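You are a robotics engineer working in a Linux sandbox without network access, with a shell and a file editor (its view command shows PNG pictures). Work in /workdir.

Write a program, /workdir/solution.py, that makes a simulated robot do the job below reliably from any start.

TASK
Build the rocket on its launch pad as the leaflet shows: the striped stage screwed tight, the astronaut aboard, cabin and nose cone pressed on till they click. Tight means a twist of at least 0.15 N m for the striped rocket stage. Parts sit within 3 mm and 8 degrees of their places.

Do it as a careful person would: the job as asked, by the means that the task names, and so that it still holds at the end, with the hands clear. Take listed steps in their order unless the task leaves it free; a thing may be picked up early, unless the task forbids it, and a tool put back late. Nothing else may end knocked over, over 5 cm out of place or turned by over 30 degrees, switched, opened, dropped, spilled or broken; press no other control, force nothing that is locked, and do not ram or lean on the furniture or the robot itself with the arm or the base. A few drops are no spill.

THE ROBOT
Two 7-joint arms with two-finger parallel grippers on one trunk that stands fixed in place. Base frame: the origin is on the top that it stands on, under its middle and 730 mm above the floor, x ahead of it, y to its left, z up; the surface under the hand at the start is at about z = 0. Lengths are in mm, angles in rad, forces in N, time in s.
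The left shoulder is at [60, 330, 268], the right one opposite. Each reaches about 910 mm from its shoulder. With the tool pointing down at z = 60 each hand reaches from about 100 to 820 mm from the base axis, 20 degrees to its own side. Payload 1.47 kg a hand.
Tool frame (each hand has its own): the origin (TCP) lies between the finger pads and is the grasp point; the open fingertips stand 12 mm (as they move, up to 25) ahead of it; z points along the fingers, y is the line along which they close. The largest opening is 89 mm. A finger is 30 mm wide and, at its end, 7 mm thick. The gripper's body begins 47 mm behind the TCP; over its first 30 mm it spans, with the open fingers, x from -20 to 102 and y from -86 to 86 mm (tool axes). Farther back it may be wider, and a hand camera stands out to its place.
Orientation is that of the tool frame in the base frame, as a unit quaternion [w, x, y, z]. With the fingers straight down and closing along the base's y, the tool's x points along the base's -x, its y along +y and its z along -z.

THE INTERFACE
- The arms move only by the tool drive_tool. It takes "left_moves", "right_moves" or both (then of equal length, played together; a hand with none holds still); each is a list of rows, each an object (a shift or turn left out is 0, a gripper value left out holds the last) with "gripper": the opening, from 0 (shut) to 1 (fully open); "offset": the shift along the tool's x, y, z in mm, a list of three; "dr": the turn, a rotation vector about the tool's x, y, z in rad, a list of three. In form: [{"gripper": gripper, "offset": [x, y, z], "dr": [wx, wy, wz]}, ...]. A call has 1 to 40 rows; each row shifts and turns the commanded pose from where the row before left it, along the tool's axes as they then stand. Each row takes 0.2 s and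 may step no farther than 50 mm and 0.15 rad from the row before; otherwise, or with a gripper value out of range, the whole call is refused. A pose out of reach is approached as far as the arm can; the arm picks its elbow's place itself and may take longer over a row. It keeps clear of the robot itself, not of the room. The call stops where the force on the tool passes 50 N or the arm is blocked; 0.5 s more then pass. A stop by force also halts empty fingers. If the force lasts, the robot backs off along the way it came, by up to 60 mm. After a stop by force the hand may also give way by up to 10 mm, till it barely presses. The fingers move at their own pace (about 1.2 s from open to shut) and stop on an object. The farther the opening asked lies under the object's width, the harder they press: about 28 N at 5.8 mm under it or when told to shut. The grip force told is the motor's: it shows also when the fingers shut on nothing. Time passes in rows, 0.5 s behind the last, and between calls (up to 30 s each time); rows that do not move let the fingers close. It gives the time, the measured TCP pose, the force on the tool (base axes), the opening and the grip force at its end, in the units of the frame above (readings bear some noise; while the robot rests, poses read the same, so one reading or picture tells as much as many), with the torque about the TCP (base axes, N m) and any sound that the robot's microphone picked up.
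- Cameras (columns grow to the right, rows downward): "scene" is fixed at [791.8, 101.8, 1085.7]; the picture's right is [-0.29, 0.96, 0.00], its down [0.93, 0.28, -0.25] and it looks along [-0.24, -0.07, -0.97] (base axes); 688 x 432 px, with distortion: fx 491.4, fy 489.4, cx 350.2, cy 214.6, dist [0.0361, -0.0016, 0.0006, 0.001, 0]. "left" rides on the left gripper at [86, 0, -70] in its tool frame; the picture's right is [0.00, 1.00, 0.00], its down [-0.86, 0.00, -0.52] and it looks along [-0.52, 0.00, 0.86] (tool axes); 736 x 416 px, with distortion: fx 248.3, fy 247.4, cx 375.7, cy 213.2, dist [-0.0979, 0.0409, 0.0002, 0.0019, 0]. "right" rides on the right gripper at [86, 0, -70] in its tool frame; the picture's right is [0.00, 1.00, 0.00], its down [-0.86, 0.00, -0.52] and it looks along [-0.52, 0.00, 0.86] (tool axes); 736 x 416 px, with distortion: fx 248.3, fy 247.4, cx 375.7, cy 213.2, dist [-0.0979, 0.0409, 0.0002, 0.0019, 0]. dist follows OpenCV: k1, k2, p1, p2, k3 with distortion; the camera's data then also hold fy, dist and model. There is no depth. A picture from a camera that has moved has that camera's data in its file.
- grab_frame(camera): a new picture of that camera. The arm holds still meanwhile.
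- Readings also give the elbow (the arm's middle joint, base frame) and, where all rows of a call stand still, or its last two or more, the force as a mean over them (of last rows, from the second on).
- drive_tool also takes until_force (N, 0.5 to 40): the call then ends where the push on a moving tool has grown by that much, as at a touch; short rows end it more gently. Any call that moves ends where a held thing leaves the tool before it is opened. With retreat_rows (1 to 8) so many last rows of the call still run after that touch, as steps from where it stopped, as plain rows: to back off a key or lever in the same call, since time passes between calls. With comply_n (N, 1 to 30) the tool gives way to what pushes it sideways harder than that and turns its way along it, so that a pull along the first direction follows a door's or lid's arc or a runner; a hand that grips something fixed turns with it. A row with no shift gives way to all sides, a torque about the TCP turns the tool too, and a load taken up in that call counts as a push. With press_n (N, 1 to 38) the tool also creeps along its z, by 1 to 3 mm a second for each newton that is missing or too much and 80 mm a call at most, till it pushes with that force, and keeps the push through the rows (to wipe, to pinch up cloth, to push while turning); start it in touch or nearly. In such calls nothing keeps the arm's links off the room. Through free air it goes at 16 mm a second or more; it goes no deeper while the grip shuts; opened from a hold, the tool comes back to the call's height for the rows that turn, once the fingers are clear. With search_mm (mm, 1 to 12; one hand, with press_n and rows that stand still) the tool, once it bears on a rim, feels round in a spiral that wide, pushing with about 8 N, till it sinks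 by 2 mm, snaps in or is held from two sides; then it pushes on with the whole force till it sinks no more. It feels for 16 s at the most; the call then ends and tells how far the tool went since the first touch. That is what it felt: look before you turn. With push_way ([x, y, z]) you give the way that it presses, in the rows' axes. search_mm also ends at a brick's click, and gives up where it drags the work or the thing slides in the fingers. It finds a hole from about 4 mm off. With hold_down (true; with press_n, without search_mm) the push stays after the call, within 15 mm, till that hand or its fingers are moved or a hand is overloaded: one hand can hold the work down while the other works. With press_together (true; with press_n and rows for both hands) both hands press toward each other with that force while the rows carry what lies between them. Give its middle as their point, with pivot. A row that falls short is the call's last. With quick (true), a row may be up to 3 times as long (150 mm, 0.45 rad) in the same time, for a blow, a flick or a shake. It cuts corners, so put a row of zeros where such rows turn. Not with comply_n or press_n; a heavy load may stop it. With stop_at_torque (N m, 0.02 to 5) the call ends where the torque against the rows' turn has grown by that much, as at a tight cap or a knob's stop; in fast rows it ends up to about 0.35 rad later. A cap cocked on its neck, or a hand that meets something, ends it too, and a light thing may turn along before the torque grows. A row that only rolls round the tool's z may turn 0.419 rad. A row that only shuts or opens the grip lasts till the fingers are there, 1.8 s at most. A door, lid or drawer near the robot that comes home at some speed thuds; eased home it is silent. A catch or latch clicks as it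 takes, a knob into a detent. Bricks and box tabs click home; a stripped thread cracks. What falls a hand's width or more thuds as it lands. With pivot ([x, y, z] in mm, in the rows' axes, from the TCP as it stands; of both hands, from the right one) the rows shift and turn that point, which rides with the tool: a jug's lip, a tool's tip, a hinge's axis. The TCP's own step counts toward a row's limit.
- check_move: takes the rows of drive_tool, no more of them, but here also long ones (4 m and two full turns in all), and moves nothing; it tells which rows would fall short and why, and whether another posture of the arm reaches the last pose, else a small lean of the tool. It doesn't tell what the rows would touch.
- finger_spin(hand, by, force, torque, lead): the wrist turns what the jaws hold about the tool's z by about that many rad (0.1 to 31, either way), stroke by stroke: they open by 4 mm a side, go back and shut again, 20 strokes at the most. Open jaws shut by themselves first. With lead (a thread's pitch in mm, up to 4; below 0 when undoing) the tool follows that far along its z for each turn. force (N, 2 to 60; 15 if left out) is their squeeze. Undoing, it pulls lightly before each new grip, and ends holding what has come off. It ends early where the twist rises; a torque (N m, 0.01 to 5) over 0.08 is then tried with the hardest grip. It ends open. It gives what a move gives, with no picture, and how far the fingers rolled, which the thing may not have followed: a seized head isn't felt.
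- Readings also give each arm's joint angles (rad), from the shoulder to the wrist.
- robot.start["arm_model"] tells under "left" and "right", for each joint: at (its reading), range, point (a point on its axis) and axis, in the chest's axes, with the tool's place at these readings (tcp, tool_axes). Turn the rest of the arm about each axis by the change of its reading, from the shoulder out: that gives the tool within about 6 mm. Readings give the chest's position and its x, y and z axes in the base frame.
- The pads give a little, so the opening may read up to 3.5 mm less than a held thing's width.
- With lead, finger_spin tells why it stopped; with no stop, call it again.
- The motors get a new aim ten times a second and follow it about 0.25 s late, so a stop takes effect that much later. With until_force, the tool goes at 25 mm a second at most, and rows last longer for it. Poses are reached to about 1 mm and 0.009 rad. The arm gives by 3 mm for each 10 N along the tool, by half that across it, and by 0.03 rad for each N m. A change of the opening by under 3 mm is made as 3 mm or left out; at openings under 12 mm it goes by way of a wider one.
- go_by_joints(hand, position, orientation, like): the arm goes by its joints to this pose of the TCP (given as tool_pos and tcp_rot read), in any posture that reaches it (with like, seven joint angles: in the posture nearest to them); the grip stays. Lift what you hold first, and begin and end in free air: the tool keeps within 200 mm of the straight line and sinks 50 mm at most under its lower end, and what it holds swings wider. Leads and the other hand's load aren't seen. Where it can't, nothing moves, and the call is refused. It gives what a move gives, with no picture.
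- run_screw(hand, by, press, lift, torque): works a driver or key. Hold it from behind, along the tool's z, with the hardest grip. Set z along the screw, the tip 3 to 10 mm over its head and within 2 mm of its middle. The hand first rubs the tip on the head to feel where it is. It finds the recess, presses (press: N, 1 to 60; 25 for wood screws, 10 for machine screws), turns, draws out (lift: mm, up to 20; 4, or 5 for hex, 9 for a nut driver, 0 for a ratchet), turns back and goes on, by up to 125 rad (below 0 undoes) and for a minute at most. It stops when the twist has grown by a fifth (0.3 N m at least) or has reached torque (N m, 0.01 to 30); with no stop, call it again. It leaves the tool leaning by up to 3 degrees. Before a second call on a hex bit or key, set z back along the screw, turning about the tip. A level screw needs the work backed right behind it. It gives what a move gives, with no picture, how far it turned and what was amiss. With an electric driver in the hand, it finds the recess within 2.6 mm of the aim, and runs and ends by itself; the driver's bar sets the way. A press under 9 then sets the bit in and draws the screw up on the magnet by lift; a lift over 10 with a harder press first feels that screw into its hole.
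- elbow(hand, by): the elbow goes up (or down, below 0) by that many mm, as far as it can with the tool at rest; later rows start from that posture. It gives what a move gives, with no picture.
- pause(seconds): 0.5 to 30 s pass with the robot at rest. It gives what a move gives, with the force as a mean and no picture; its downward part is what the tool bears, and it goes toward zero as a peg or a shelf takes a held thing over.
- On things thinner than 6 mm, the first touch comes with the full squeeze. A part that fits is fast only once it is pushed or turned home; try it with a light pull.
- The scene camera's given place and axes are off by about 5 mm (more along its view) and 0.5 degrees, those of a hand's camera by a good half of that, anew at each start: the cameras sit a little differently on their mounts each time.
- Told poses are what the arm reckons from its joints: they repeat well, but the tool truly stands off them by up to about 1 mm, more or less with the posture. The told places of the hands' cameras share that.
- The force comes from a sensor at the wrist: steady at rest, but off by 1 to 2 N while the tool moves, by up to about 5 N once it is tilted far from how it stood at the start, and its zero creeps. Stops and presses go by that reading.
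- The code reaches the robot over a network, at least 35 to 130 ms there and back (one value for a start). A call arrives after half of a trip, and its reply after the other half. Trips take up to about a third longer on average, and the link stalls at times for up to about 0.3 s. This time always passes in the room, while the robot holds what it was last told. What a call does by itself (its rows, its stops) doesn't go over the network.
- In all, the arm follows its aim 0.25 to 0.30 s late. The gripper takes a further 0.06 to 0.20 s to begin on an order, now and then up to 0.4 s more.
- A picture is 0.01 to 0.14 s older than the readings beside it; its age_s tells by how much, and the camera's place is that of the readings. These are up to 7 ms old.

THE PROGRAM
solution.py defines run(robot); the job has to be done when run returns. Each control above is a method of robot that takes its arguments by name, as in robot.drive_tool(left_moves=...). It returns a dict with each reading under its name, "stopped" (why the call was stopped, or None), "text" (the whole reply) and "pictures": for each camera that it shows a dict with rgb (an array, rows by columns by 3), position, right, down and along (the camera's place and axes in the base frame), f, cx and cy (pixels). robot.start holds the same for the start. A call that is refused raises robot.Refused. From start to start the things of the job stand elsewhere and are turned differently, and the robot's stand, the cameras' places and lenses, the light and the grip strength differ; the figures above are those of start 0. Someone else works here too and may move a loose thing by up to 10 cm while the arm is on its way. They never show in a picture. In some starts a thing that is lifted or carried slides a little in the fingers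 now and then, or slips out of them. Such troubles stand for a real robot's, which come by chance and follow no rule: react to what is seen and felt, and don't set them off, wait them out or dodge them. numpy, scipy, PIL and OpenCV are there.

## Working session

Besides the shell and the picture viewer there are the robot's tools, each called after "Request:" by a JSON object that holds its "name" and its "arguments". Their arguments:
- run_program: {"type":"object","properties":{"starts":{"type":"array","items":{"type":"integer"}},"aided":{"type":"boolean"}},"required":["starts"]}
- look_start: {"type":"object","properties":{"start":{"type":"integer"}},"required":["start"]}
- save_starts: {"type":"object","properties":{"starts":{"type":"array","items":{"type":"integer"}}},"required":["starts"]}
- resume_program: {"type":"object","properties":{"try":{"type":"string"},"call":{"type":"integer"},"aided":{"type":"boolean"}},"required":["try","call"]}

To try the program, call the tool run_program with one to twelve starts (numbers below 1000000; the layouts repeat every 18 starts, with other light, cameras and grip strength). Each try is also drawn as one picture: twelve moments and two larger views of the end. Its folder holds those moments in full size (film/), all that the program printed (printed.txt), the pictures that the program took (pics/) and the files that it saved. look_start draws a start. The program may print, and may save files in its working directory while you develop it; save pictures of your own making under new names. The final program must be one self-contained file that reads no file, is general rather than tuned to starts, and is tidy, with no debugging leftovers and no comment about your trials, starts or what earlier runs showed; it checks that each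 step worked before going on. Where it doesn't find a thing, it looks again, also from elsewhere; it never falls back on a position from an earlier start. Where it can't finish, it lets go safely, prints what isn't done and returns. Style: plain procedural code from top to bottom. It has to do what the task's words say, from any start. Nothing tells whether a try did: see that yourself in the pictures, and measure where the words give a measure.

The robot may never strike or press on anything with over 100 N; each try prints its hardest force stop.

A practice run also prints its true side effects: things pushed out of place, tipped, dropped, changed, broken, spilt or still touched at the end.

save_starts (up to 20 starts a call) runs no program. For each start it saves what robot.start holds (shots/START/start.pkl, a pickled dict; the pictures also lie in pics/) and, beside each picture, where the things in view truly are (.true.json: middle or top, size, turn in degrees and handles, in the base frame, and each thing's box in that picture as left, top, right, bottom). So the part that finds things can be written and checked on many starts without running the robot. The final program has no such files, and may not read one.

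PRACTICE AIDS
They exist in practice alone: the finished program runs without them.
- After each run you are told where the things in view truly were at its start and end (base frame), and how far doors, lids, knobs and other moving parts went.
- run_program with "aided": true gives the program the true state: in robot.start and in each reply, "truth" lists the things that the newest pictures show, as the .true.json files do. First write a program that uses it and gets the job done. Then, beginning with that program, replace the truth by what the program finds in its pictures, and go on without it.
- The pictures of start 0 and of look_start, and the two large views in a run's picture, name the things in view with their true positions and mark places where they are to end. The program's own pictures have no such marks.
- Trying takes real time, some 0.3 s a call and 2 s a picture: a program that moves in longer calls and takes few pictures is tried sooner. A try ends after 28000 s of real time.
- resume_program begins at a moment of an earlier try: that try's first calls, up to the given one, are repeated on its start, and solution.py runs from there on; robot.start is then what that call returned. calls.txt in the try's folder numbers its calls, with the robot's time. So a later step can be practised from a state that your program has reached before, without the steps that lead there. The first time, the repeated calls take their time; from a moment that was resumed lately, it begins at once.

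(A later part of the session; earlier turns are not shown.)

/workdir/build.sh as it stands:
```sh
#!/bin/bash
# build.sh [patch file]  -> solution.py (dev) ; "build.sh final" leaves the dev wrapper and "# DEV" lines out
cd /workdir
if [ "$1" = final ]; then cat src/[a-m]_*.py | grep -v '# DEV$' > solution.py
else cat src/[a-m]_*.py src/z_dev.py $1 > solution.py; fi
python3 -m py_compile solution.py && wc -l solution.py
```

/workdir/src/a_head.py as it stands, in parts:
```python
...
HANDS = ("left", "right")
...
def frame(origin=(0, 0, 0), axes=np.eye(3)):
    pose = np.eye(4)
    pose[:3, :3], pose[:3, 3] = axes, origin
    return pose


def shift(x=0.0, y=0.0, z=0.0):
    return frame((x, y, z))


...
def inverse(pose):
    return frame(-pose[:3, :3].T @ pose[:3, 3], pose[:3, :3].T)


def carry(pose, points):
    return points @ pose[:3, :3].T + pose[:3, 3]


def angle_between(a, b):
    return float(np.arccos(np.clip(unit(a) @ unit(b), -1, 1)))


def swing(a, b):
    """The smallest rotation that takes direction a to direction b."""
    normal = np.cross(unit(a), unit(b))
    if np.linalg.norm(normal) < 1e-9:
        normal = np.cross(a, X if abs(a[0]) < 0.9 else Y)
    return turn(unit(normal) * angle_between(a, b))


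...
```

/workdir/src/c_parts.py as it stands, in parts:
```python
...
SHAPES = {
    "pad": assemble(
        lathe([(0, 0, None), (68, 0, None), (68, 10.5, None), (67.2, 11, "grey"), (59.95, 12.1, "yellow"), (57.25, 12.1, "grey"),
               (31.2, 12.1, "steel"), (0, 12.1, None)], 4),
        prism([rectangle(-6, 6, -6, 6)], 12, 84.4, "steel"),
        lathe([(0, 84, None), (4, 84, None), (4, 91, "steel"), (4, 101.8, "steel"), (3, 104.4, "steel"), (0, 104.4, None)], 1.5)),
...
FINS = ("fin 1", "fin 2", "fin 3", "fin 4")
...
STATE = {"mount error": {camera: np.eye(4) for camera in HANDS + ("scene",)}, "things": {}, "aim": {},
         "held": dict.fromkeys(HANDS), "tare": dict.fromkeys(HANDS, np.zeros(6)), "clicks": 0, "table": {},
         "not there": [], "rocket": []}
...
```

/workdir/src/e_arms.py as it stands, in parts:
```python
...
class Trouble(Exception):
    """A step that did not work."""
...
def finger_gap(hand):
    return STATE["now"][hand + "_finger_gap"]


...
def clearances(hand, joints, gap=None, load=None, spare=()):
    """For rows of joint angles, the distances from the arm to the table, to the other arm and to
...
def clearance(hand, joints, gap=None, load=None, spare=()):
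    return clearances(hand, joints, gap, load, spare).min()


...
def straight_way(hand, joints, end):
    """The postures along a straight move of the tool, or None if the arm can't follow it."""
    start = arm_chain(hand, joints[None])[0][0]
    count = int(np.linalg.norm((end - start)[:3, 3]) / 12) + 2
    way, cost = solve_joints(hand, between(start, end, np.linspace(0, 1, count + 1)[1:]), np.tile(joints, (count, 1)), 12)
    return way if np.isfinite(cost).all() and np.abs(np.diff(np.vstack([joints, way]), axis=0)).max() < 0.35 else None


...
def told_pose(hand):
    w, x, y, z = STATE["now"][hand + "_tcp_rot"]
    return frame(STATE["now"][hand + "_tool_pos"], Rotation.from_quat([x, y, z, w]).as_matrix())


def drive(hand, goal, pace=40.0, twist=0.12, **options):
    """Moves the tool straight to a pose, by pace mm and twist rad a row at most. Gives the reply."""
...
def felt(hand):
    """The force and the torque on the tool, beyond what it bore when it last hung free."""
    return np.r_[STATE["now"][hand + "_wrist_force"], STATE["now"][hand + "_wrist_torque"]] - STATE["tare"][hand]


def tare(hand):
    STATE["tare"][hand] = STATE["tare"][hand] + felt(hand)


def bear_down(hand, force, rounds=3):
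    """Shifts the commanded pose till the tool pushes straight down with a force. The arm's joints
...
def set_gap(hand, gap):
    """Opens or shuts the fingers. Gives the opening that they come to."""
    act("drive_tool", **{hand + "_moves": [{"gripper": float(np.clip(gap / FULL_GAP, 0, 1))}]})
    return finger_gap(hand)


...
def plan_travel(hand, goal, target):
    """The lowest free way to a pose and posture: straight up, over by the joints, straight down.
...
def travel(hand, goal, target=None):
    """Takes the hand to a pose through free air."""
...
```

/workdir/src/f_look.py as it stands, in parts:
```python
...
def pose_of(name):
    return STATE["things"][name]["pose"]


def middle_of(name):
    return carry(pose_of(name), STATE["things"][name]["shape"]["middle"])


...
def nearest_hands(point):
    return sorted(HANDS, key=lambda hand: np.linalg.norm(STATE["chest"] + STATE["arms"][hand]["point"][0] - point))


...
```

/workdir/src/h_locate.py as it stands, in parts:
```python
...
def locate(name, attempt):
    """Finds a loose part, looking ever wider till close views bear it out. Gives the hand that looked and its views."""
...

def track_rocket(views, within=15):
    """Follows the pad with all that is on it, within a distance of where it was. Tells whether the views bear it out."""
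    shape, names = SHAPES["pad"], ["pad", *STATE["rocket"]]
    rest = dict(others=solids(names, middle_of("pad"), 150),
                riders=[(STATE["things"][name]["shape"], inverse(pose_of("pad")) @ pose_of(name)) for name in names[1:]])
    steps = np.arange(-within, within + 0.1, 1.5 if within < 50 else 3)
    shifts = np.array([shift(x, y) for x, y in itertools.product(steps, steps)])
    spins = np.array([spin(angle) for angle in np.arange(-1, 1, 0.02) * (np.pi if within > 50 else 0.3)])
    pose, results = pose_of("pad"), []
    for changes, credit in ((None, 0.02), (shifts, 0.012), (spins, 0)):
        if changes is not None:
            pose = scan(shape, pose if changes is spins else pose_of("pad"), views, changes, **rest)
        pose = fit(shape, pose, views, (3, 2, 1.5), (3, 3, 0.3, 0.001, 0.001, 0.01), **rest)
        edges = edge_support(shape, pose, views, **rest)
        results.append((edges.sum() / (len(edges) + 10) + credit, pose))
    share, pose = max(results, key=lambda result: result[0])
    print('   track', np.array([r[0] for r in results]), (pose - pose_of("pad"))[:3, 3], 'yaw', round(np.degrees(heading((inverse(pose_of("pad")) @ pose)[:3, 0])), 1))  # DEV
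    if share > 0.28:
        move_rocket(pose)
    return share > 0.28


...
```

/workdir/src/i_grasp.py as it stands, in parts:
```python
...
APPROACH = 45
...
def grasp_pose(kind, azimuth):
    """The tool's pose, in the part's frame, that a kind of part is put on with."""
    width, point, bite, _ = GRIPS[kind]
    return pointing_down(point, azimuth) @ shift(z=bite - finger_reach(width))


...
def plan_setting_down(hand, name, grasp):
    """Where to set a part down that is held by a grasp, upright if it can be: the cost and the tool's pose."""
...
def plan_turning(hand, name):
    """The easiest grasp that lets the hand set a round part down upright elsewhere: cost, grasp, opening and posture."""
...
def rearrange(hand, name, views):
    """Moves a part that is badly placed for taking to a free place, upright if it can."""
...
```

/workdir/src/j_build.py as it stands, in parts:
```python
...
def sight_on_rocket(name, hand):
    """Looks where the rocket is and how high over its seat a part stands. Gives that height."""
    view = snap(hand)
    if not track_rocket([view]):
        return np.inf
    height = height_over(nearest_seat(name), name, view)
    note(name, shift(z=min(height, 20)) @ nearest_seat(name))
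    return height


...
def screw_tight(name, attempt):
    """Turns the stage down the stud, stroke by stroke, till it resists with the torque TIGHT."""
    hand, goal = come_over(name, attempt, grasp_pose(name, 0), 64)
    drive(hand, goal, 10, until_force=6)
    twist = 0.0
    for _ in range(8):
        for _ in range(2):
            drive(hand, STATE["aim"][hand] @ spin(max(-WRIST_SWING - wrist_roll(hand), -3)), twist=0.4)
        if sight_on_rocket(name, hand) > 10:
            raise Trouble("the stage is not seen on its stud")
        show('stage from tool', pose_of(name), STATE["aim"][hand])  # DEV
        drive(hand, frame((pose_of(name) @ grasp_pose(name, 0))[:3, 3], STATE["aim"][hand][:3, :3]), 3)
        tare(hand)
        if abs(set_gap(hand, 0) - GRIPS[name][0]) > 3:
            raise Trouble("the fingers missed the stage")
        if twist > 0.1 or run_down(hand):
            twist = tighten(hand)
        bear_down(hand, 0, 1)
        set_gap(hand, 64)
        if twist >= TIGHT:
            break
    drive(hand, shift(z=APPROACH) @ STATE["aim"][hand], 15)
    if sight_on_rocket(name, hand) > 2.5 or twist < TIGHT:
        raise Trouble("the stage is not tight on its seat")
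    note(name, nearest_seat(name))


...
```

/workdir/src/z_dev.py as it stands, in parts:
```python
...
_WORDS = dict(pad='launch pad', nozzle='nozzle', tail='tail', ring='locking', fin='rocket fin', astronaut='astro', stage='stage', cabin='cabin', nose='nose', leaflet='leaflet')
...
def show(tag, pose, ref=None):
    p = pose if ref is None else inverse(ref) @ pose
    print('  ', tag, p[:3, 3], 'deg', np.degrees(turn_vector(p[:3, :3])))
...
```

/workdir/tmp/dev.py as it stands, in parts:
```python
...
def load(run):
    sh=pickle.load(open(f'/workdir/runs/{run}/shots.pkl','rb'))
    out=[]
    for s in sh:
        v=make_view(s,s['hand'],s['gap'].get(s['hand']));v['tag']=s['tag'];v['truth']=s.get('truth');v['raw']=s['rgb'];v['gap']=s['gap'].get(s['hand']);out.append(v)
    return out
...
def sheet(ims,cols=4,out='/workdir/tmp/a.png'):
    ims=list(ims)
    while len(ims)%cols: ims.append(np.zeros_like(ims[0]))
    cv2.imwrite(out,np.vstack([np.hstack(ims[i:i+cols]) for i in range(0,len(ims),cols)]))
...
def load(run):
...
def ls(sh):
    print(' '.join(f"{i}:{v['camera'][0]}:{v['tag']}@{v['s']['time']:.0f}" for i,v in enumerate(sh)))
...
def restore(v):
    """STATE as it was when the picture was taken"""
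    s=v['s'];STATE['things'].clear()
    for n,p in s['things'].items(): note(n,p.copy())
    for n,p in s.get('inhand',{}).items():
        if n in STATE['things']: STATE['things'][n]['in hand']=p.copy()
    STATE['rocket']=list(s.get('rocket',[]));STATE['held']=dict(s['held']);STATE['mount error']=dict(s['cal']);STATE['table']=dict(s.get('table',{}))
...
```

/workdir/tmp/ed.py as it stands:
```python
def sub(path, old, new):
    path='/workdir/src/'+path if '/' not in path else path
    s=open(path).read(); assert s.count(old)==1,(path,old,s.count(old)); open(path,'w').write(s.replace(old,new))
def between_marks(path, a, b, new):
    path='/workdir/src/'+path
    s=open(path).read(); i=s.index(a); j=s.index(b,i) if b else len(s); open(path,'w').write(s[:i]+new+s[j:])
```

```bash
cd /workdir && cat > tmp/t37.py <<'E'
exec(open('/workdir/tmp/dev.py').read())
sh=load(sys.argv[1])
for i,v in enumerate(sh):
    if v['tag']=='look_in_hand:nose':
        restore(v);h=v['camera'];STATE['aim']=dict(v['s']['aim'])
        STATE['now']={**{k+'_joint angles':v['s']['joints'][k] for k in HANDS},**{k+'_finger_gap':v['s']['gap'][k] for k in HANDS}}
        g=inverse(STATE['things']['nose']['in hand'])
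        c,goal=plan_setting_down(h,'nose',g)
        print(i,'grasp at',g[:3,3],'lean',np.degrees(angle_between(g[:3,2],-Z)),'cost',c)
        if goal is not None:
            p=goal@inverse(g);print('   nose at',p[:3,3],'tilt',np.degrees(angle_between(p[:3,2],Z)),'tool tilt',np.degrees(angle_between(goal[:3,2],-Z)),'axis',p[:3,2])
ls(sh[98:])
print(SHAPES['nose']['middle'])
E
python3 tmp/t37.py 022_start24; python3 tmp/t37.py 022_start25; grep -v 'in hand evidence\|pixels' runs/022_start25/log.txt | sed -n '/== 10 /,$p' | cut -c1-170; ls runs/022_start24/film; grep -n "" runs/022_start24/calls.txt | sed -n '480,505p' | cut -c1-200
```

```text
102 grasp at [ 2.63 10.67 11.68] lean 91.67324722092854 cost 3.7232986842779616
   nose at [600.56 356.99  24.49] tilt 26.79430407257134 tool tilt 64.8789431486412 axis [0.   0.45 0.89]
108 grasp at [ 4.18 10.   13.87] lean 80.21409131833524 cost 2.3547468722436484
   nose at [603.98 352.45  24.48] tilt 26.794304072548197 tool tilt 53.419787246079245 axis [ 0.45 -0.    0.89]
112 grasp at [-0. -0. 27.] lean 0.00011459665254114654 cost 0.2841917483574873
   nose at [600.56 352.45  12.14] tilt 0.00016206414022627367 tool tilt 0.00016206414022627367 axis [-0.  0.  1.]
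113 grasp at [-0.06 -0.06 26.94] lean 0.01977889281791929 cost 0.28952187930376483
   nose at [600.47 352.5   12.16] tilt 0.026568954074082628 tool tilt 0.019779224795117067 axis [ 0. -0.  1.]
0:l:put_on:astronaut@778 1:l:locate:nose@786 2:l:locate:nose@789 3:l:pick_up:nose@798 4:l:look_in_hand:nose@804 5:l:locate:nose@823 6:l:locate:nose@826 7:l:locate:nose@829 8:l:locate:nose@832 9:l:pick_up:nose@840 10:l:look_in_hand:nose@847 11:l:locate:nose@867 12:l:locate:nose@869 13:l:pick_up:nose@877 14:l:look_in_hand:nose@883 15:l:look_in_hand:nose@890 16:l:put_on:nose@900 17:r:come_over:nose@911
[-0.11  0.   34.7 ]
94 grasp at [4.94 8.69 7.42] lean 114.59155902611218 cost 12.00380153434602
   nose at [578.56 308.87  38.62] tilt 90.00000000005244 tool tilt 24.591559026362592 axis [-1.  0. -0.]
98 grasp at [-1.8   9.08 17.94] lean 57.29577951315583 cost 2.1019544782427566
   nose at [411.2  300.22  23.45] tilt 26.794304072494363 tool tilt 30.501475441009323 axis [-0.45  0.    0.89]
102 grasp at [-0.  0. 27.] lean 0.00011459665254114654 cost 0.2892598256515024
   nose at [571.14 308.87  11.05] tilt 0.00016206414022627367 tool tilt 0.00016206414022627367 axis [-0.  0.  1.]
103 grasp at [-0.1   0.51 27.04] lean 0.017018649535013995 cost 0.28295258425127456
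   nose at [570.62 308.95  11.05] tilt 0.0009149326963633434 tool tilt 0.017019035354232 axis [-0. -0.  1.]
0:l:look_in_hand:nose@818 1:l:locate:nose@837 2:l:locate:nose@840 3:l:pick_up:nose@847 4:l:look_in_hand:nose@853 5:l:look_in_hand:nose@860 6:l:put_on:nose@869 7:r:come_over:nose@879
[-0.11  0.   34.7 ]
== 10 put_on cabin time 640.8 call 391 real 978 shots 78
   search cabin 2 130 0.46 at [372. 290.  33.] tilt 0 | truth off [-0.  0.  1.] tilt 0 dyaw -0.0
   seat check [-200.94  296.21 -125.4 ] deg [ 0.11  0.04 -3.21]
   mounting cost left 1.0525919419312584
   last look, share 0.46 [-0.16  0.09  0.09] deg [ 0.01  0.   -0.22]
   gripped cabin 46.4 27.3
   truth in hand cabin [0.7 0.4 0.6] dtilt -0.3
   in hand [-1.18 -0.1  -0.04] deg [-0.14  0.11 -0.19]
   truth in hand cabin [1.1 0.2 0.7] dtilt 0.0
   in hand [-0.08 -0.05 -0.04] deg [-0.12  0.08 -0.18]
   track [0.64 0.63 0.62] [0.38 0.43 0.48] yaw -0.4
   pad moved [ 0.42 -0.39  0.48] deg [-0.03  0.03 -0.44]
   guide stage [-0.02  0.19  0.02] deg [-0.01 -0.    0.  ]
   left 2.2 [ 0.53 -0.24] [ 0.    0.5   1.   -0.07  0.01  0.  ]
   track [0.64 0.63 0.62] [-0.1  -0.38  0.25] yaw -0.0
   over seat [0.53 0.54] [1.84 2.12]
   seat check [ 0.01 -0.    1.84] deg [-0.  0. -0.]
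== 11 press_home cabin time 681.6 call 418 real 1028 shots 84
   track [0.54 0.53 0.52] [ 0.03 -0.12 -0.03] yaw 0.2
   press 9 [ 0.25  0.04 -0.66] [-0.7   0.3   8.9  -0.04  0.04  0.  ]
   press 15 [ 0.15  0.34 -0.76] [-0.5   0.   14.6  -0.07  0.06  0.  ]
   . 703.5 drive_tool right  [449.1, -59.1, 179.4] F [0.2, 1.6, 20.2] gap 0.0 heard: snap
   press 21 [-0.45  0.14 -1.46] [ 1.1   1.7  19.3  -0.09  0.09 -0.02]
== 12 put_on astronaut time 708.4 call 435 real 1071 shots 85
   search astronaut 2 130 0.44 at [608.3 -37.7  22.9] tilt 1 | truth off [-0.7  0.3 -0.1] tilt 0 dyaw -0.0
   seat check [ 158.92   20.37 -151.92] deg [  0.1    0.04 -11.17]
   mounting cost right 1.0697277064107862
   last look, share 0.37 [-0.09  0.15 -0.12] deg [-0.   0.  -0.8]
   gripped astronaut 16.0 27.7
   truth in hand astronaut [ 0.6  0.6 -0.2] dtilt -0.1
   in hand [ 0.79  0.05 -0.02] deg [ 0.33 -2.31  1.19]
   truth in hand astronaut [0.7 0.7 0.4] dtilt 2.0
   in hand [ 0.01  0.01 -0.01] deg [0.   0.03 0.21]
   track [0.52 0.52 0.5 ] [-0.16  0.17 -0.22] yaw -0.1
   pad moved [ 0.17  0.16 -0.22] deg [ 0.01 -0.02 -0.1 ]
   guide cabin [ 0.02 -0.01 -0.02] deg [0. 0. 0.]
   left 3.8 [-0.13  0.17] [-0.4  -0.2  -0.1   0.03  0.    0.  ]
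   left 0.6 [0.17 0.07] [-1.7  -0.7   4.1  -0.03  0.11  0.01]
   track [0.51 0.5  0.49] [-0.41 -0.12 -0.13] yaw -0.1
   over seat [0.51 0.49] [-0.78  2.61]
   seat check [-0.    0.   -0.78] deg [ 0.  0. -0.]
== 13 put_on nose time 752.8 call 464 real 1127 shots 91
   search nose 2 130 0.54 at [365.5  62.4  20.3] tilt 115 | truth off [-0.5  0.4  0.3] tilt 115 dyaw 0.0
   seat check [-110.94  -53.62 -136.79] deg [104.13 -49.6    5.18]
   mounting cost left inf
   turning cost left 16.018017858855877
   last look, share 0.52 [0.09 0.1  0.04] deg [ 0.02 -0.03 -9.98]
   gripped nose 54.1 27.3
   truth in hand nose [-0.  -0.3  0.2] dtilt -0.5
   in hand [-0.71 -0.04  0.15] deg [ 0.   -0.11 -0.06]
   search nose 2 130 0.57 at [534.1 309.3  32.7] tilt 114 | truth off [-0.9 -0.7  0.7] tilt 115 dyaw -0.0
   seat check [-369.93  119.18 -124.76] deg [113.49  14.49  -5.16]
   mounting cost left inf
   turning cost left 5.900740961966719
   last look, share 0.54 [ 0.03 -0.    0.57] deg [ 0.63  0.11 -3.38]
   gripped nose 54.7 27.1
   truth in hand nose [-0.5 -0.2  1.7] dtilt 0.3
   in hand [-0.75 -0.03  0.04] deg [ 0.   -0.09  0.13]
   search nose 2 130 0.61 at [419.3 302.2  48.9] tilt 1 | truth off [0.3 0.2 1.9] tilt 0 dyaw 0.0
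   seat check [-323.6  -164.1  -157.54] deg [-0.04  0.05  1.35]
   mounting cost left 2.1164004204616678
   last look, share 0.61 [-0.2  -0.17 -0.25] deg [ 0.   -0.    3.43]
   gripped nose 53.1 27.1
   truth in hand nose [-0.1 -0.3  1.6] dtilt -0.2
   in hand [-0.52 -0.07  0.05] deg [ 0.   -0.02  0.08]
TRUTH slid nose [0.1 0.4 3. ] dtilt 0.0
   in hand [-0.03  0.02  0.04] deg [-0.01 -0.01 -0.04]
   track [0.5  0.5  0.49] [0.71 0.15 0.5 ] yaw 0.1
   pad moved [ 0.14 -0.71  0.5 ] deg [-0.09  0.07  0.06]
   guide cabin [-0.4  -0.02  0.01] deg [-0. -0. -0.]
   left 3.6 [ 0.28 -0.39] [ 0.1  -0.1   0.8   0.   -0.03 -0.01]
   track [0.61 0.6  0.59] [ 0.07 -0.01  0.06] yaw -0.1
   over seat [0.58 0.61] [2.21 2.62]
   seat check [-0.    0.01  2.62] deg [ 0. -0. -0.]
== 14 press_home nose time 871.6 call 540 real 1271 shots 105
   track [0.48 0.47 0.46] [-0.45  0.21 -0.04] yaw 0.0
   press 9 [-0.23 -0.17 -0.64] [ 0.1  -0.2   8.1   0.01  0.03  0.  ]
   press 15 [ 0.07 -0.47 -0.44] [ 0.    0.2  14.9   0.05  0.01  0.  ]
   press 21 [ 0.37 -0.17 -0.74] [-0.4  -0.2  20.4   0.06  0.02 -0.01]
   . 889.9 drive_tool right  [451.1, -61.8, 264.8] F [0.0, 0.2, 23.9] gap 0.0 heard: snap
   press 27 [ 0.17 -0.57 -1.74] [-1.5  -1.2  27.7   0.04  0.03  0.  ]
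Not done: nothing
real 1316 cpu 141 pictures 106 sim 898.6
00_0s.png
01_35s.png
02_84s.png
03_125s.png
04_178s.png
05_223s.png
06_307s.png
07_381s.png
08_527s.png
09_730s.png
10_811s.png
11_931s.png
480:480 786.2 s grab_frame
481:481 788.9 s go_by_joints
482:482 788.9 s grab_frame
483:483 794.1 s drive_tool
484:484 796.7 s go_by_joints
485:485 797.5 s drive_tool
486:486 797.6 s grab_frame
487:487 798.7 s drive_tool
488:488 801.0 s drive_tool
489:489 803.0 s drive_tool
490:490 804.2 s drive_tool
491:491 804.3 s grab_frame
492:492 806.1 s drive_tool
493:493 809.5 s go_by_joints
494:494 810.7 s drive_tool
495:495 813.1 s drive_tool
496:496 814.6 s drive_tool
497:497 815.8 s drive_tool
498:498 817.1 s drive_tool
499:499 817.9 s drive_tool
500:500 819.4 s drive_tool
501:501 822.0 s go_by_joints
502:502 822.9 s drive_tool
503:503 823.0 s grab_frame
504:504 825.6 s go_by_joints
505:505 825.7 s grab_frame
```

```bash
cd /workdir && cat > tmp/t38.py <<'E'
exec(open('/workdir/tmp/dev.py').read())
sh=load('022_start24')
ims=[cv2.resize(np.ascontiguousarray(sh[i]['raw'][...,::-1]),(640,362)) for i in (101,102,103,104)]
sheet(ims,2)
for i in (102,103,104): print([ (t['name'],t['centre'],t['tilt'],t['yaw'],t.get('size')) for t in sh[i]['truth'] if 'nose' in t['name'] or 'fin board' in t['name']])
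E
python3 tmp/t38.py
```

```text
[('nose cone', [536.0, 151.0, 55.0], 115, 49.0, [55.0, 55.0, 69.0]), ('fin board', [521.0, 297.0, 17.0], 0, 90.0, [240.0, 280.0, 34.0])]
[('nose cone', [618.0, 458.0, 20.0], 118, 25.0, [55.0, 55.0, 69.0]), ('fin board', [521.0, 297.0, 17.0], 0, 90.0, [240.0, 280.0, 34.0])]
[('nose cone', [618.0, 458.0, 20.0], 118, 25.0, [55.0, 55.0, 69.0]), ('fin board', [521.0, 297.0, 17.0], 0, 90.0, [240.0, 280.0, 34.0])]
```

View /workdir/tmp/a.png

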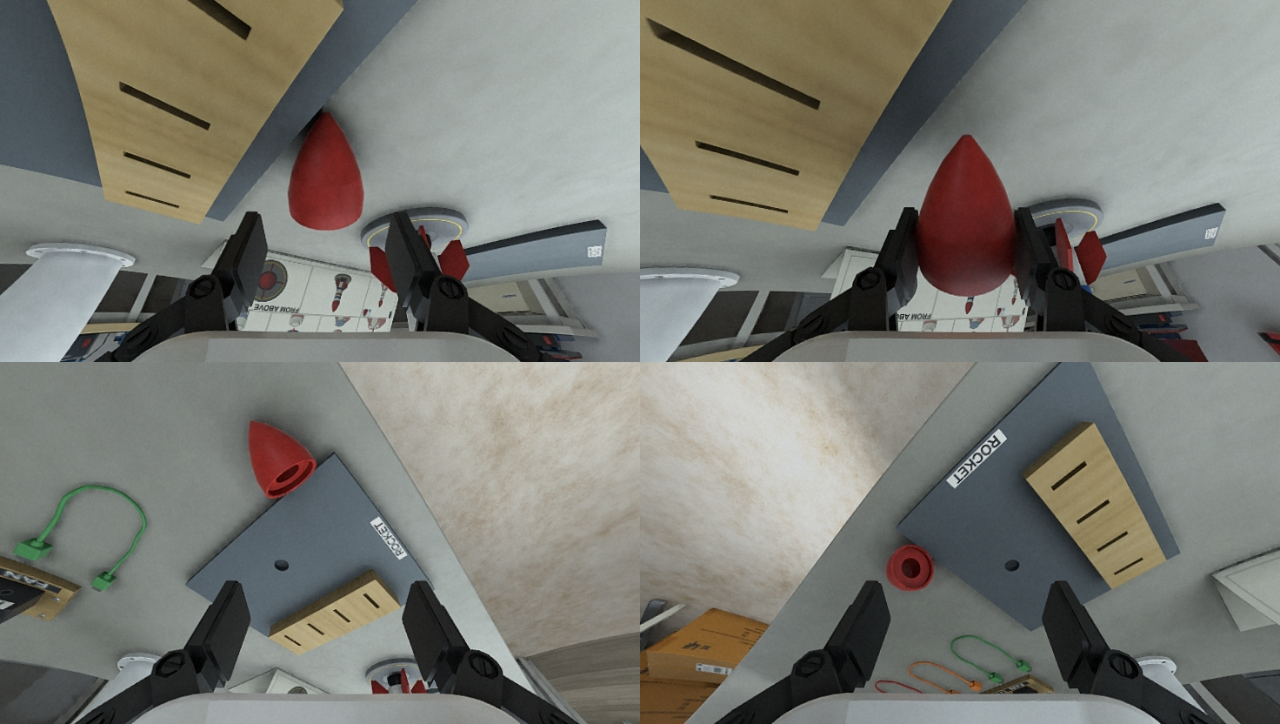

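```bash
cd /workdir && python3 - <<'E'
exec(open('tmp/ed.py').read())
sub('h_locate.py','''def track_rocket(views, within=15):
    """Follows the pad with all that is on it, within a distance of where it was. Tells whether the views bear it out."""
    shape, names = SHAPES["pad"], ["pad", *STATE["rocket"]]''','''def track_rocket(views, within=15, but=None):
    """Follows the pad with all that is on it, but for one part, within a distance of where it was.
    Tells whether the views bear it out."""
    shape, names = SHAPES["pad"], ["pad", *(name for name in STATE["rocket"] if name != but)]''')
sub('j_build.py','''    if not track_rocket([view]):
        return np.inf''','''    if not track_rocket([view], but=name):
        return np.inf''')
sub('j_build.py','''        show('stage from tool', pose_of(name), STATE["aim"][hand])  # DEV
        drive(hand, frame((pose_of(name) @ grasp_pose(name, 0))[:3, 3], STATE["aim"][hand][:3, :3]), 3)''','''        STATE["aim"][hand] = tool = told_pose(hand)
        show('stage from tool', pose_of(name), STATE["aim"][hand])  # DEV
        drive(hand, frame((pose_of(name) @ grasp_pose(name, 0))[:3, 3], swing(tool[:3, 2], -Z) @ tool[:3, :3]), 3)''')
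E
cat > tmp/stand.py <<'E'
def _tell(tag, name):
    r = STATE['robot'].grab_frame(camera='scene'); h = [k for k in HANDS if STATE['aim'][k][2, 3] < 200]
    T = [t for t in r['truth'] if _WORDS[name] in t['name']]
    if not T and h: T = [t for t in STATE['robot'].grab_frame(camera=h[0])['truth'] if _WORDS[name] in t['name']]
    print('>>', tag, [(t['centre'], t['tilt'], t['yaw']) for t in T], felt(h[0]) if h else '', finger_gap(h[0]) if h else '')
def set_down(hand):
    name = STATE["held"][hand]
    thing = STATE["things"][name]
    _, goal = plan_setting_down(hand, name, inverse(thing["in hand"]))
    if goal is None:
        raise Trouble(f"no free place for the {name}")
    p = goal @ thing['in hand']; print('>> plan lean', np.degrees(angle_between(p[:3, 2], Z)).round(), p[:3, 2], 'tool', np.degrees(angle_between(goal[:3, 2], -Z)).round(), carry(p, thing['shape']['middle']))
    travel(hand, shift(z=25) @ goal)
    tare(hand); _tell('above', name)
    drive(hand, shift(z=-8) @ goal, 2.5, until_force=3); _tell(f'touch {(told_pose(hand) - goal)[2, 3]:.1f}', name)
    bear_down(hand, 0, 1); _tell('eased', name)
    STATE["held"][hand] = None
    set_gap(hand, max(finger_gap(hand) + 14, 20)); _tell('open', name)
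    drive(hand, STATE["aim"][hand] @ shift(z=-APPROACH), 15); _tell('back', name)
    axis = thing["pose"][:3, 2]
    if axis[2] > 0.7 and name not in FINS:
        thing["pose"] = frame(thing["pose"][:3, 3] * [1, 1, 0] + 12 * Z, swing(axis, Z) @ thing["pose"][:3, :3])
def stand(name, attempt):
    for _ in range(4):
        hand, views = locate(name, attempt)
        if pose_of(name)[2, 2] > 0.99: return
        rearrange(nearest_hands(middle_of(name))[0], name, views)
STEPS = [(stand, 'nose')]
E
bash build.sh tmp/stand.py
```

```text
1923 solution.py
```

Request:
{"name": "run_program", "arguments": {"starts": [42,44,45,47], "aided": true}}

```text
start 42: the program ran to its end; ended at 221 s after 142 calls; force stops 0; side effects: none; picture: runs/023_start42/film.png
truly, at the start (base frame, mm): launch pad middle [480.0, -35.0, 52.0], turned 138.0 degrees; rocket nozzle middle [391.0, -416.0, 20.0], turned -137.0 degrees; slotted tail section middle [543.0, -451.0, 22.0], turned 118.0 degrees; locking ring middle [631.0, -207.0, 17.0], turned 28.0 degrees; rocket fin middle [587.0, 236.0, 43.0], turned 90.0 degrees; rocket fin middle [537.0, 236.0, 43.0], turned 90.0 degrees; rocket fin middle [487.0, 236.0, 43.0], turned 90.0 degrees; rocket fin middle [437.0, 236.0, 43.0], turned 90.0 degrees; astronaut figure middle [669.0, 110.0, 23.0], turned 63.0 degrees; striped rocket stage middle [385.0, -260.0, 41.0], turned 118.0 degrees; rocket cabin middle [685.0, 234.0, 26.0], turned 106.0 degrees; nose cone middle [535.0, 151.0, 20.0], turned 48.0 degrees; hull board middle [491.0, -297.0, 6.0], turned 83.0 degrees; green test lead middle [381.0, 540.0, 3.0]; toy rocket leaflet middle [187.0, -49.0, 133.0], turned 87.0 degrees; green lead plug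 middle [281.0, 578.0, 7.0], turned 90.0 degrees
truly, at the end (base frame, mm): launch pad middle [480.0, -35.0, 52.0], turned 138.0 degrees; rocket nozzle middle [391.0, -416.0, 20.0], turned -137.0 degrees; slotted tail section middle [543.0, -451.0, 22.0], turned 118.0 degrees; locking ring middle [631.0, -207.0, 17.0], turned 28.0 degrees; rocket fin middle [587.0, 236.0, 43.0], turned 90.0 degrees; rocket fin middle [537.0, 236.0, 43.0], turned 90.0 degrees; rocket fin middle [487.0, 236.0, 43.0], turned 90.0 degrees; rocket fin middle [437.0, 236.0, 43.0], turned 90.0 degrees; astronaut figure middle [669.0, 110.0, 23.0], turned 63.0 degrees; striped rocket stage middle [385.0, -260.0, 41.0], turned 118.0 degrees; rocket cabin middle [685.0, 234.0, 26.0], turned 106.0 degrees; nose cone middle [610.0, 350.0, 47.0], turned 179.0 degrees; green test lead middle [381.0, 540.0, 3.0]; green lead plug middle [281.0, 578.0, 7.0], turned 90.0 degrees; hull board middle [491.0, -297.0, 6.0], turned 83.0 degrees; green lead plug middle [281.0, 502.0, 7.0], turned 90.0 degrees
>> plan lean 90.0 [-1. -0. -0.] tool 36.0 [413.64 352.59  38.67]
>> above [([413.0, 352.0, 62.0], 90, 86.0)] [ 0.  0.  0.  0. -0.  0.] 54.7
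>> touch 1.8 [([414.0, 352.0, 40.0], 90, 90.0)] [-0.5   0.2   0.8  -0.03 -0.02  0.02] 54.7
>> eased [([414.0, 352.0, 40.0], 90, 90.0)] [-0.5   0.2   0.8  -0.03 -0.02  0.02] 54.7
>> open [([403.0, 354.0, 32.0], 115, 161.0)] [-0.6   0.2   0.3  -0.02 -0.02  0.03] 68.4
>> back [([403.0, 354.0, 32.0], 115, 161.0)] [-0.6   0.1   0.4  -0.01 -0.04  0.01] 68.4
>> plan lean 90.0 [-1. -0. -0.] tool 24.0 [415.98 352.59  38.66]
>> above [([416.0, 353.0, 63.0], 89, 86.0)] [0. 0. 0. 0. 0. 0.] 54.4
>> touch 1.1 [([417.0, 352.0, 39.0], 89, 87.0)] [ 0.   -0.1   1.1   0.02 -0.03 -0.01] 54.4
>> eased [([417.0, 352.0, 39.0], 89, 87.0)] [ 0.   -0.1   1.1   0.02 -0.03 -0.01] 54.4
>> open [([410.0, 349.0, 31.0], 115, 177.0)] [ 0.2  -0.1   0.5   0.02  0.02 -0.01] 68.4
>> back [([409.0, 348.0, 32.0], 115, -173.0)] [ 0.    0.1   0.8  -0.01 -0.03 -0.01] 68.4
>> plan lean 13.0 [0.23 0.   0.97] tool 55.0 [617.68 351.65  51.55]
>> above [([618.0, 352.0, 77.0], 12, 174.0)] [ 0.  0. -0.  0.  0. -0.] 54.4
>> touch 0.9 [([618.0, 352.0, 53.0], 12, 174.0)] [-0.2  -0.1   0.8   0.01  0.    0.03] 54.4
>> eased [([618.0, 352.0, 53.0], 12, 174.0)] [-0.2  -0.1   0.8   0.01  0.    0.03] 54.4
>> open [([610.0, 350.0, 47.0], 0, 179.0)] [-0.1  -0.2   0.4   0.03  0.    0.03] 68.4
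>> back [([610.0, 350.0, 47.0], 0, 179.0)] [-0.3  -0.1   0.3   0.04 -0.04  0.01] 68.4
Not done: nothing
real 317 cpu 57 pictures 33 sim 221.3

start 44: the program ran to its end; ended at 188 s after 95 calls; force stops 0; side effects: none; picture: runs/023_start44/film.png
truly, at the start (base frame, mm): launch pad middle [466.0, -17.0, 52.0], turned -99.0 degrees; rocket nozzle middle [445.0, -208.0, 19.0], turned -176.0 degrees; slotted tail section middle [409.0, -455.0, 34.0], turned -70.0 degrees; locking ring middle [343.0, -302.0, 16.0], turned -63.0 degrees; rocket fin middle [536.0, 235.0, 43.0], turned 86.0 degrees; rocket fin middle [486.0, 238.0, 43.0], turned 86.0 degrees; rocket fin middle [437.0, 242.0, 43.0], turned 86.0 degrees; rocket fin middle [387.0, 245.0, 43.0], turned 86.0 degrees; astronaut figure middle [622.0, 156.0, 23.0], turned 59.0 degrees; striped rocket stage middle [660.0, -71.0, 29.0], turned 104.0 degrees; rocket cabin middle [590.0, 222.0, 32.0], turned -22.0 degrees; nose cone middle [597.0, 295.0, 31.0], turned -3.0 degrees; fin board middle [476.0, 300.0, 17.0], turned 86.0 degrees; toy rocket leaflet middle [184.0, 39.0, 133.0], turned 84.0 degrees; hull board middle [482.0, -348.0, 6.0], turned 84.0 degrees
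truly, at the end (base frame, mm): launch pad middle [466.0, -17.0, 52.0], turned -99.0 degrees; rocket nozzle middle [445.0, -208.0, 19.0], turned -176.0 degrees; slotted tail section middle [409.0, -455.0, 34.0], turned -70.0 degrees; locking ring middle [343.0, -302.0, 16.0], turned -63.0 degrees; rocket fin middle [536.0, 235.0, 43.0], turned 86.0 degrees; rocket fin middle [486.0, 238.0, 43.0], turned 86.0 degrees; rocket fin middle [437.0, 242.0, 43.0], turned 86.0 degrees; rocket fin middle [387.0, 245.0, 43.0], turned 86.0 degrees; astronaut figure middle [622.0, 156.0, 23.0], turned 59.0 degrees; striped rocket stage middle [660.0, -71.0, 29.0], turned 104.0 degrees; rocket cabin middle [590.0, 222.0, 32.0], turned -22.0 degrees; nose cone middle [597.0, 295.0, 31.0], turned -3.0 degrees; fin board middle [476.0, 300.0, 17.0], turned 86.0 degrees; toy rocket leaflet middle [184.0, 39.0, 133.0], turned 84.0 degrees; hull board middle [482.0, -348.0, 6.0], turned 84.0 degrees
stand nose: the left hand has no free way to [607. 294.  91.]
stand nose: the left hand has no free way to [608. 294.  91.]
stand nose: the left hand has no free way to [607. 294.  91.]
stand nose: the left hand has no free way to [607. 294.  91.]
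stand nose: the left hand has no free way to [607. 294.  91.]
Not done: stand nose
real 249 cpu 62 pictures 29 sim 188.1

start 45: the program ran to its end; ended at 186 s after 98 calls; force stops 0; side effects: none; picture: runs/023_start45/film.png
truly, at the start (base frame, mm): launch pad middle [480.0, 45.0, 52.0], turned 137.0 degrees; rocket nozzle middle [527.0, -367.0, 24.0], turned -160.0 degrees; slotted tail section middle [404.0, -152.0, 22.0], turned -54.0 degrees; locking ring middle [524.0, -114.0, 5.0], turned -34.0 degrees; rocket fin middle [562.0, 287.0, 43.0], turned 90.0 degrees; rocket fin middle [512.0, 287.0, 43.0], turned 90.0 degrees; rocket fin middle [462.0, 287.0, 43.0], turned 90.0 degrees; rocket fin middle [412.0, 287.0, 43.0], turned 90.0 degrees; astronaut figure middle [299.0, 312.0, 23.0], turned 78.0 degrees; striped rocket stage middle [333.0, -346.0, 41.0], turned -70.0 degrees; rocket cabin middle [528.0, 495.0, 20.0], turned -59.0 degrees; nose cone middle [336.0, 484.0, 19.0], turned 5.0 degrees; fin board middle [496.0, 348.0, 17.0], turned 90.0 degrees; toy rocket leaflet middle [206.0, 43.0, 133.0], turned 89.0 degrees; hull board middle [471.0, -307.0, 6.0], turned 85.0 degrees
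truly, at the end (base frame, mm): launch pad middle [480.0, 45.0, 52.0], turned 137.0 degrees; rocket nozzle middle [527.0, -367.0, 24.0], turned -160.0 degrees; slotted tail section middle [404.0, -152.0, 22.0], turned -54.0 degrees; locking ring middle [524.0, -114.0, 5.0], turned -34.0 degrees; rocket fin middle [562.0, 287.0, 43.0], turned 90.0 degrees; rocket fin middle [512.0, 287.0, 43.0], turned 90.0 degrees; rocket fin middle [462.0, 287.0, 43.0], turned 90.0 degrees; rocket fin middle [412.0, 287.0, 43.0], turned 90.0 degrees; astronaut figure middle [299.0, 312.0, 23.0], turned 78.0 degrees; striped rocket stage middle [333.0, -346.0, 41.0], turned -70.0 degrees; rocket cabin middle [528.0, 495.0, 20.0], turned -59.0 degrees; nose cone middle [397.0, -241.0, 47.0], turned 78.0 degrees; toy rocket leaflet middle [208.0, 43.0, 133.0], turned 89.0 degrees; fin board middle [496.0, 348.0, 17.0], turned 90.0 degrees; hull board middle [471.0, -307.0, 6.0], turned 85.0 degrees
>> plan lean 27.0 [-0.01 -0.45  0.89] tool 54.0 [ 395.85 -259.6    55.92]
>> above [([396.0, -261.0, 80.0], 27, 77.0)] [ 0.  0. -0.  0.  0.  0.] 54.3
>> touch -0.2 [([396.0, -261.0, 55.0], 27, 77.0)] [ 0.3   0.1   1.    0.    0.03 -0.04] 54.3
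>> eased [([396.0, -261.0, 55.0], 27, 77.0)] [ 0.3   0.1   1.    0.    0.03 -0.04] 54.3
>> open [([397.0, -241.0, 47.0], 0, 78.0)] [ 0.3  -0.1   0.5   0.01  0.01 -0.03] 68.4
>> back [([397.0, -241.0, 47.0], 0, 78.0)] [ 0.1   0.    0.4  -0.02  0.01 -0.01] 68.4
Not done: nothing
real 257 cpu 61 pictures 33 sim 185.9

start 47: the program ran to its end; ended at 187 s after 105 calls; force stops 0; side effects: none; picture: runs/023_start47/film.png
truly, at the start (base frame, mm): launch pad middle [462.0, -52.0, 52.0], turned 132.0 degrees; rocket nozzle middle [647.0, -424.0, 19.0], turned -77.0 degrees; slotted tail section middle [508.0, -307.0, 34.0], turned 173.0 degrees; locking ring middle [523.0, -466.0, 17.0], turned -25.0 degrees; rocket fin middle [560.0, 187.0, 43.0], turned 88.0 degrees; rocket fin middle [510.0, 189.0, 43.0], turned 88.0 degrees; rocket fin middle [460.0, 190.0, 43.0], turned 88.0 degrees; rocket fin middle [410.0, 191.0, 43.0], turned 88.0 degrees; striped rocket stage middle [375.0, -197.0, 29.0], turned 129.0 degrees; rocket cabin middle [440.0, 344.0, 32.0], turned -52.0 degrees; nose cone middle [593.0, 107.0, 25.0], turned 22.0 degrees; hull board middle [488.0, -381.0, 6.0], turned 97.0 degrees; fin board middle [497.0, 250.0, 17.0], turned 88.0 degrees; toy rocket leaflet middle [192.0, -35.0, 133.0], turned 93.0 degrees
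truly, at the end (base frame, mm): launch pad middle [462.0, -52.0, 52.0], turned 132.0 degrees; rocket nozzle middle [647.0, -424.0, 19.0], turned -77.0 degrees; slotted tail section middle [508.0, -307.0, 34.0], turned 173.0 degrees; locking ring middle [523.0, -466.0, 17.0], turned -25.0 degrees; rocket fin middle [560.0, 187.0, 43.0], turned 88.0 degrees; rocket fin middle [510.0, 189.0, 43.0], turned 88.0 degrees; rocket fin middle [460.0, 190.0, 43.0], turned 88.0 degrees; rocket fin middle [410.0, 191.0, 43.0], turned 88.0 degrees; astronaut figure middle [194.0, 226.0, 23.0], turned -58.0 degrees; striped rocket stage middle [375.0, -197.0, 29.0], turned 129.0 degrees; rocket cabin middle [440.0, 344.0, 32.0], turned -52.0 degrees; nose cone middle [577.0, 303.0, 47.0], turned -44.0 degrees; hull board middle [488.0, -381.0, 6.0], turned 97.0 degrees; fin board middle [497.0, 250.0, 17.0], turned 88.0 degrees; toy rocket leaflet middle [203.0, -38.0, 133.0], turned 96.0 degrees
>> plan lean 27.0 [-0.   -0.45  0.89] tool 43.0 [576.92 285.53  55.22]
stand nose: the nose slipped out of the left hand
>> plan lean 27.0 [ 0.45 -0.    0.89] tool 53.0 [596.   303.37  55.14]
>> above [([597.0, 304.0, 79.0], 28, -47.0)] [0. 0. 0. 0. 0. 0.] 53.8
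>> touch 0.6 [([597.0, 304.0, 55.0], 27, -47.0)] [-0.1  -0.2   0.7   0.02 -0.07  0.03] 53.8
>> eased [([597.0, 304.0, 55.0], 27, -47.0)] [-0.1  -0.2   0.7   0.02 -0.07  0.03] 53.8
>> open [([577.0, 303.0, 47.0], 0, -44.0)] [-0.2  -0.4   0.7   0.04  0.01  0.04] 67.9
>> back [([577.0, 303.0, 47.0], 0, -44.0)] [ 0.1  -0.3   0.7   0.03  0.02  0.03] 67.9
Not done: nothing
real 254 cpu 49 pictures 32 sim 187.3
```

```bash
cd /workdir; cut -c1-260 runs/023_start47/log.txt | sed -n '/== 0/,$p' | grep -v 'evidence\|pixels' | head -30; cut -c1-200 runs/023_start44/log.txt | sed -n '/== 0/,$p' | head -12; cat > tmp/t38.py <<'E'
exec(open('/workdir/tmp/dev.py').read())
sh=load('023_start47');ls(sh)
for i,v in enumerate(sh): print(i,[ (t['centre'],t['yaw']) for t in v['truth'] if 'leaflet' in t['name']],end=' ')
E
python3 tmp/t38.py
```

```text
== 0 stand nose time 94.1 call 45 real 138 shots 19
   search nose 2 130 0.58 at [592.8 107.7  26.4] tilt 94 | truth off [-0.2  0.7  1.4] tilt 94 dyaw -0.0
   turning cost left 5.656252286608104
   last look, share 0.53 [ 0.13 -0.45  0.2 ] deg [-0.75 -0.26  3.29]
   gripped nose 55.0 27.2
   truth in hand nose [ 0.5 -0.3  1.2] dtilt 1.1
   in hand [-0.6  -0.09 -0.11] deg [-0.    0.93  0.01]
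>> plan lean 27.0 [-0.   -0.45  0.89] tool 43.0 [576.92 285.53  55.22]
   . 123.3 drive_tool left  [596.0, 90.4, 142.0] F [0.6, -0.8, 0.0] gap 44.1 stopped in row 2 (left hand): the held thing left the tool; the commanded pose is now the measured one
stand nose: the nose slipped out of the left hand
   search nose 3 260 0.63 at [556.6  89.   19.5] tilt 114 | truth off [-0.4 -0.   0.5] tilt 115 dyaw -0.0
   search nose 2 130 0.67 at [557.1  88.9  20.3] tilt 114 | truth off [ 0.1 -0.1  1.3] tilt 115 dyaw 0.0
   turning cost left 7.634623416413667
   last look, share 0.50 [ 0.05  0.15 -0.01] deg [ 0.11 -0.1  -0.59]
   gripped nose 53.8 27.1
   truth in hand nose [ 1.7 -0.6 -0.2] dtilt 0.6
   in hand [ 1.   -0.04 -1.01] deg [-0.    0.58  0.07]
>> plan lean 27.0 [ 0.45 -0.    0.89] tool 53.0 [596.   303.37  55.14]
>> above [([597.0, 304.0, 79.0], 28, -47.0)] [0. 0. 0. 0. 0. 0.] 53.8
>> touch 0.6 [([597.0, 304.0, 55.0], 27, -47.0)] [-0.1  -0.2   0.7   0.02 -0.07  0.03] 53.8
>> eased [([597.0, 304.0, 55.0], 27, -47.0)] [-0.1  -0.2   0.7   0.02 -0.07  0.03] 53.8
>> open [([577.0, 303.0, 47.0], 0, -44.0)] [-0.2  -0.4   0.7   0.04  0.01  0.04] 67.9
>> back [([577.0, 303.0, 47.0], 0, -44.0)] [ 0.1  -0.3   0.7   0.03  0.02  0.03] 67.9
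   search nose 2 130 0.61 at [577.4 303.   49. ] tilt 1 | truth off [ 0.4 -0.   2. ] tilt 0 dyaw -0.0
Not done: nothing
real 254 cpu 49 pictures 32 sim 187.3
== 0 stand nose time 99.9 call 46 real 149 shots 19
   search nose 2 130 0.59 at [596.5 294.7  31.2] tilt 115 | truth off [-0.5 -0.3  0.2] tilt 115 dyaw 0.0
   turning cost left 13.806490866790405
stand nose: the left hand has no free way to [607. 294.  91.]
   search nose 2 130 0.58 at [596.5 294.9  31.2] tilt 115 | truth off [-0.5 -0.1  0.2] tilt 115 dyaw 0.0
   turning cost left 13.78656950643824
stand nose: the left hand has no free way to [608. 294.  91.]
   search nose 2 130 0.58 at [596.5 294.5  31.1] tilt 115 | truth off [-0.5 -0.5  0.1] tilt 115 dyaw -0.0
   turning cost left 13.848948214629122
stand nose: the left hand has no free way to [607. 294.  91.]
   search nose 2 130 0.59 at [596.3 294.9  31.2] tilt 115 | truth off [-0.7 -0.1  0.2] tilt 115 dyaw -0.0
   turning cost left 13.757289863324791
0:l:overview:@6 1:l:overview:@9 2:l:overview:@13 3:r:overview:@19 4:r:overview:@22 5:r:overview:@26 6:s:overview:@27 7:l:survey:@34 8:r:survey:@39 9:l:study_pad:@68 10:l:study_pad:@70 11:l:study_pad:@72 12:l:study_pad:@74 13:l:study_pad:@75 14:r:study_pad:@81 15:r:study_pad:@82 16:r:study_pad:@84 17:r:study_pad:@87 18:r:study_pad:@88 19:l:locate:nose@102 20:l:locate:nose@106 21:l:pick_up:nose@115 22:l:look_in_hand:nose@121 23:l:locate:nose@132 24:l:locate:nose@135 25:s:locate:nose@135 26:l:locate:nose@139 27:l:locate:nose@142 28:l:pick_up:nose@149 29:l:look_in_hand:nose@156 30:l:locate:nose@177 31:l:locate:nose@180
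0 [] 1 [] 2 [] 3 [] 4 [] 5 [] 6 [] 7 [] 8 [] 9 [([192.0, -35.0, 133.0], 93.0)] 10 [([192.0, -35.0, 133.0], 93.0)] 11 [([192.0, -35.0, 133.0], 93.0)] 12 [([192.0, -35.0, 133.0], 93.0)] 13 [([192.0, -35.0, 133.0], 93.0)] 14 [] 15 [([192.0, -35.0, 133.0], 93.0)] 16 [([192.0, -35.0, 133.0], 93.0)] 17 [([192.0, -35.0, 133.0], 93.0)] 18 [([192.0, -35.0, 133.0], 93.0)] 19 [] 20 [([192.0, -35.0, 133.0], 93.0)] 21 [([192.0, -35.0, 133.0], 93.0)] 22 [([192.0, -35.0, 133.0], 93.0)] 23 [] 24 [([192.0, -35.0, 133.0], 93.0)] 25 [([192.0, -35.0, 133.0], 93.0)] 26 [([192.0, -35.0, 133.0], 93.0)] 27 [([192.0, -35.0, 133.0], 93.0)] 28 [([192.0, -35.0, 133.0], 93.0)] 29 [([192.0, -35.0, 133.0], 93.0)] 30 [] 31 [] 
```

```bash
cd /workdir; cat >> tmp/dev.py <<'E'
def pose_state(v):
    restore(v);s=v['s'];STATE['aim']=dict(s['aim']);STATE.update(arms=s['arms'],chest=s['chest'])
    STATE['now']={**{k+'_joint angles':s['joints'][k] for k in HANDS},**{k+'_finger_gap':s['gap'][k] for k in HANDS},**{k+'_tool_pos':s['aim'][k][:3,3] for k in HANDS}}
E
cat > tmp/t39.py <<'E'
exec(open('/workdir/tmp/dev.py').read())
sh=load('023_start44');v=sh[22];pose_state(v);h='left'
t=time.time();cost,grasp,gap,post=plan_turning(h,'nose');print(cost,gap,post,time.time()-t)
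STATE['now']['left_finger_gap']=gap
goal=pose_of('nose')@grasp@shift(z=-APPROACH);print(goal)
names=['table','arm']+list(STATE['things'])
c=clearances(h,post[None])[0];print(dict(zip(names,c.round())))
for H in (125,150,200,250,300):
    w=straight_way(h,post,shift(z=H-goal[2,3])@goal)
    print(H,None if w is None else (w[-1],clearance(h,w)))
t=time.time();print(plan_travel(h,goal,post),time.time()-t)
E
python3 tmp/t39.py
```

```text
13.80649086679042 63 [0.06 1.01 0.   0.9  0.01 1.83 0.01] 3.1432278156280518
[[  0.82  -0.05  -0.56 607.44]
 [ -0.04  -1.     0.03 294.2 ]
 [ -0.56  -0.    -0.83  90.87]
 [  0.     0.     0.     1.  ]]
{'table': np.float64(67.0), 'arm': np.float64(484.0), 'stand': np.float64(102.0), 'leaflet': np.float64(5.0), 'fin board': np.float64(44.0), 'hull board': np.float64(120.0), 'pad': np.float64(120.0), 'fin 1': np.float64(50.0), 'fin 2': np.float64(120.0), 'fin 3': np.float64(120.0), 'fin 4': np.float64(120.0), 'nozzle': np.float64(120.0), 'stage': np.float64(120.0), 'tail': np.float64(120.0), 'cabin': np.float64(15.0), 'ring': np.float64(120.0), 'nose': np.float64(18.0), 'astronaut': np.float64(120.0)}
125 (array([0.06, 0.99, 0.  , 0.83, 0.01, 1.91, 0.01]), np.float64(5.467972707449775))
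150 (array([0.06, 0.99, 0.  , 0.76, 0.01, 1.98, 0.01]), np.float64(5.521556317857204))
200 None
250 None
300 None
None 0.5847268104553223
```

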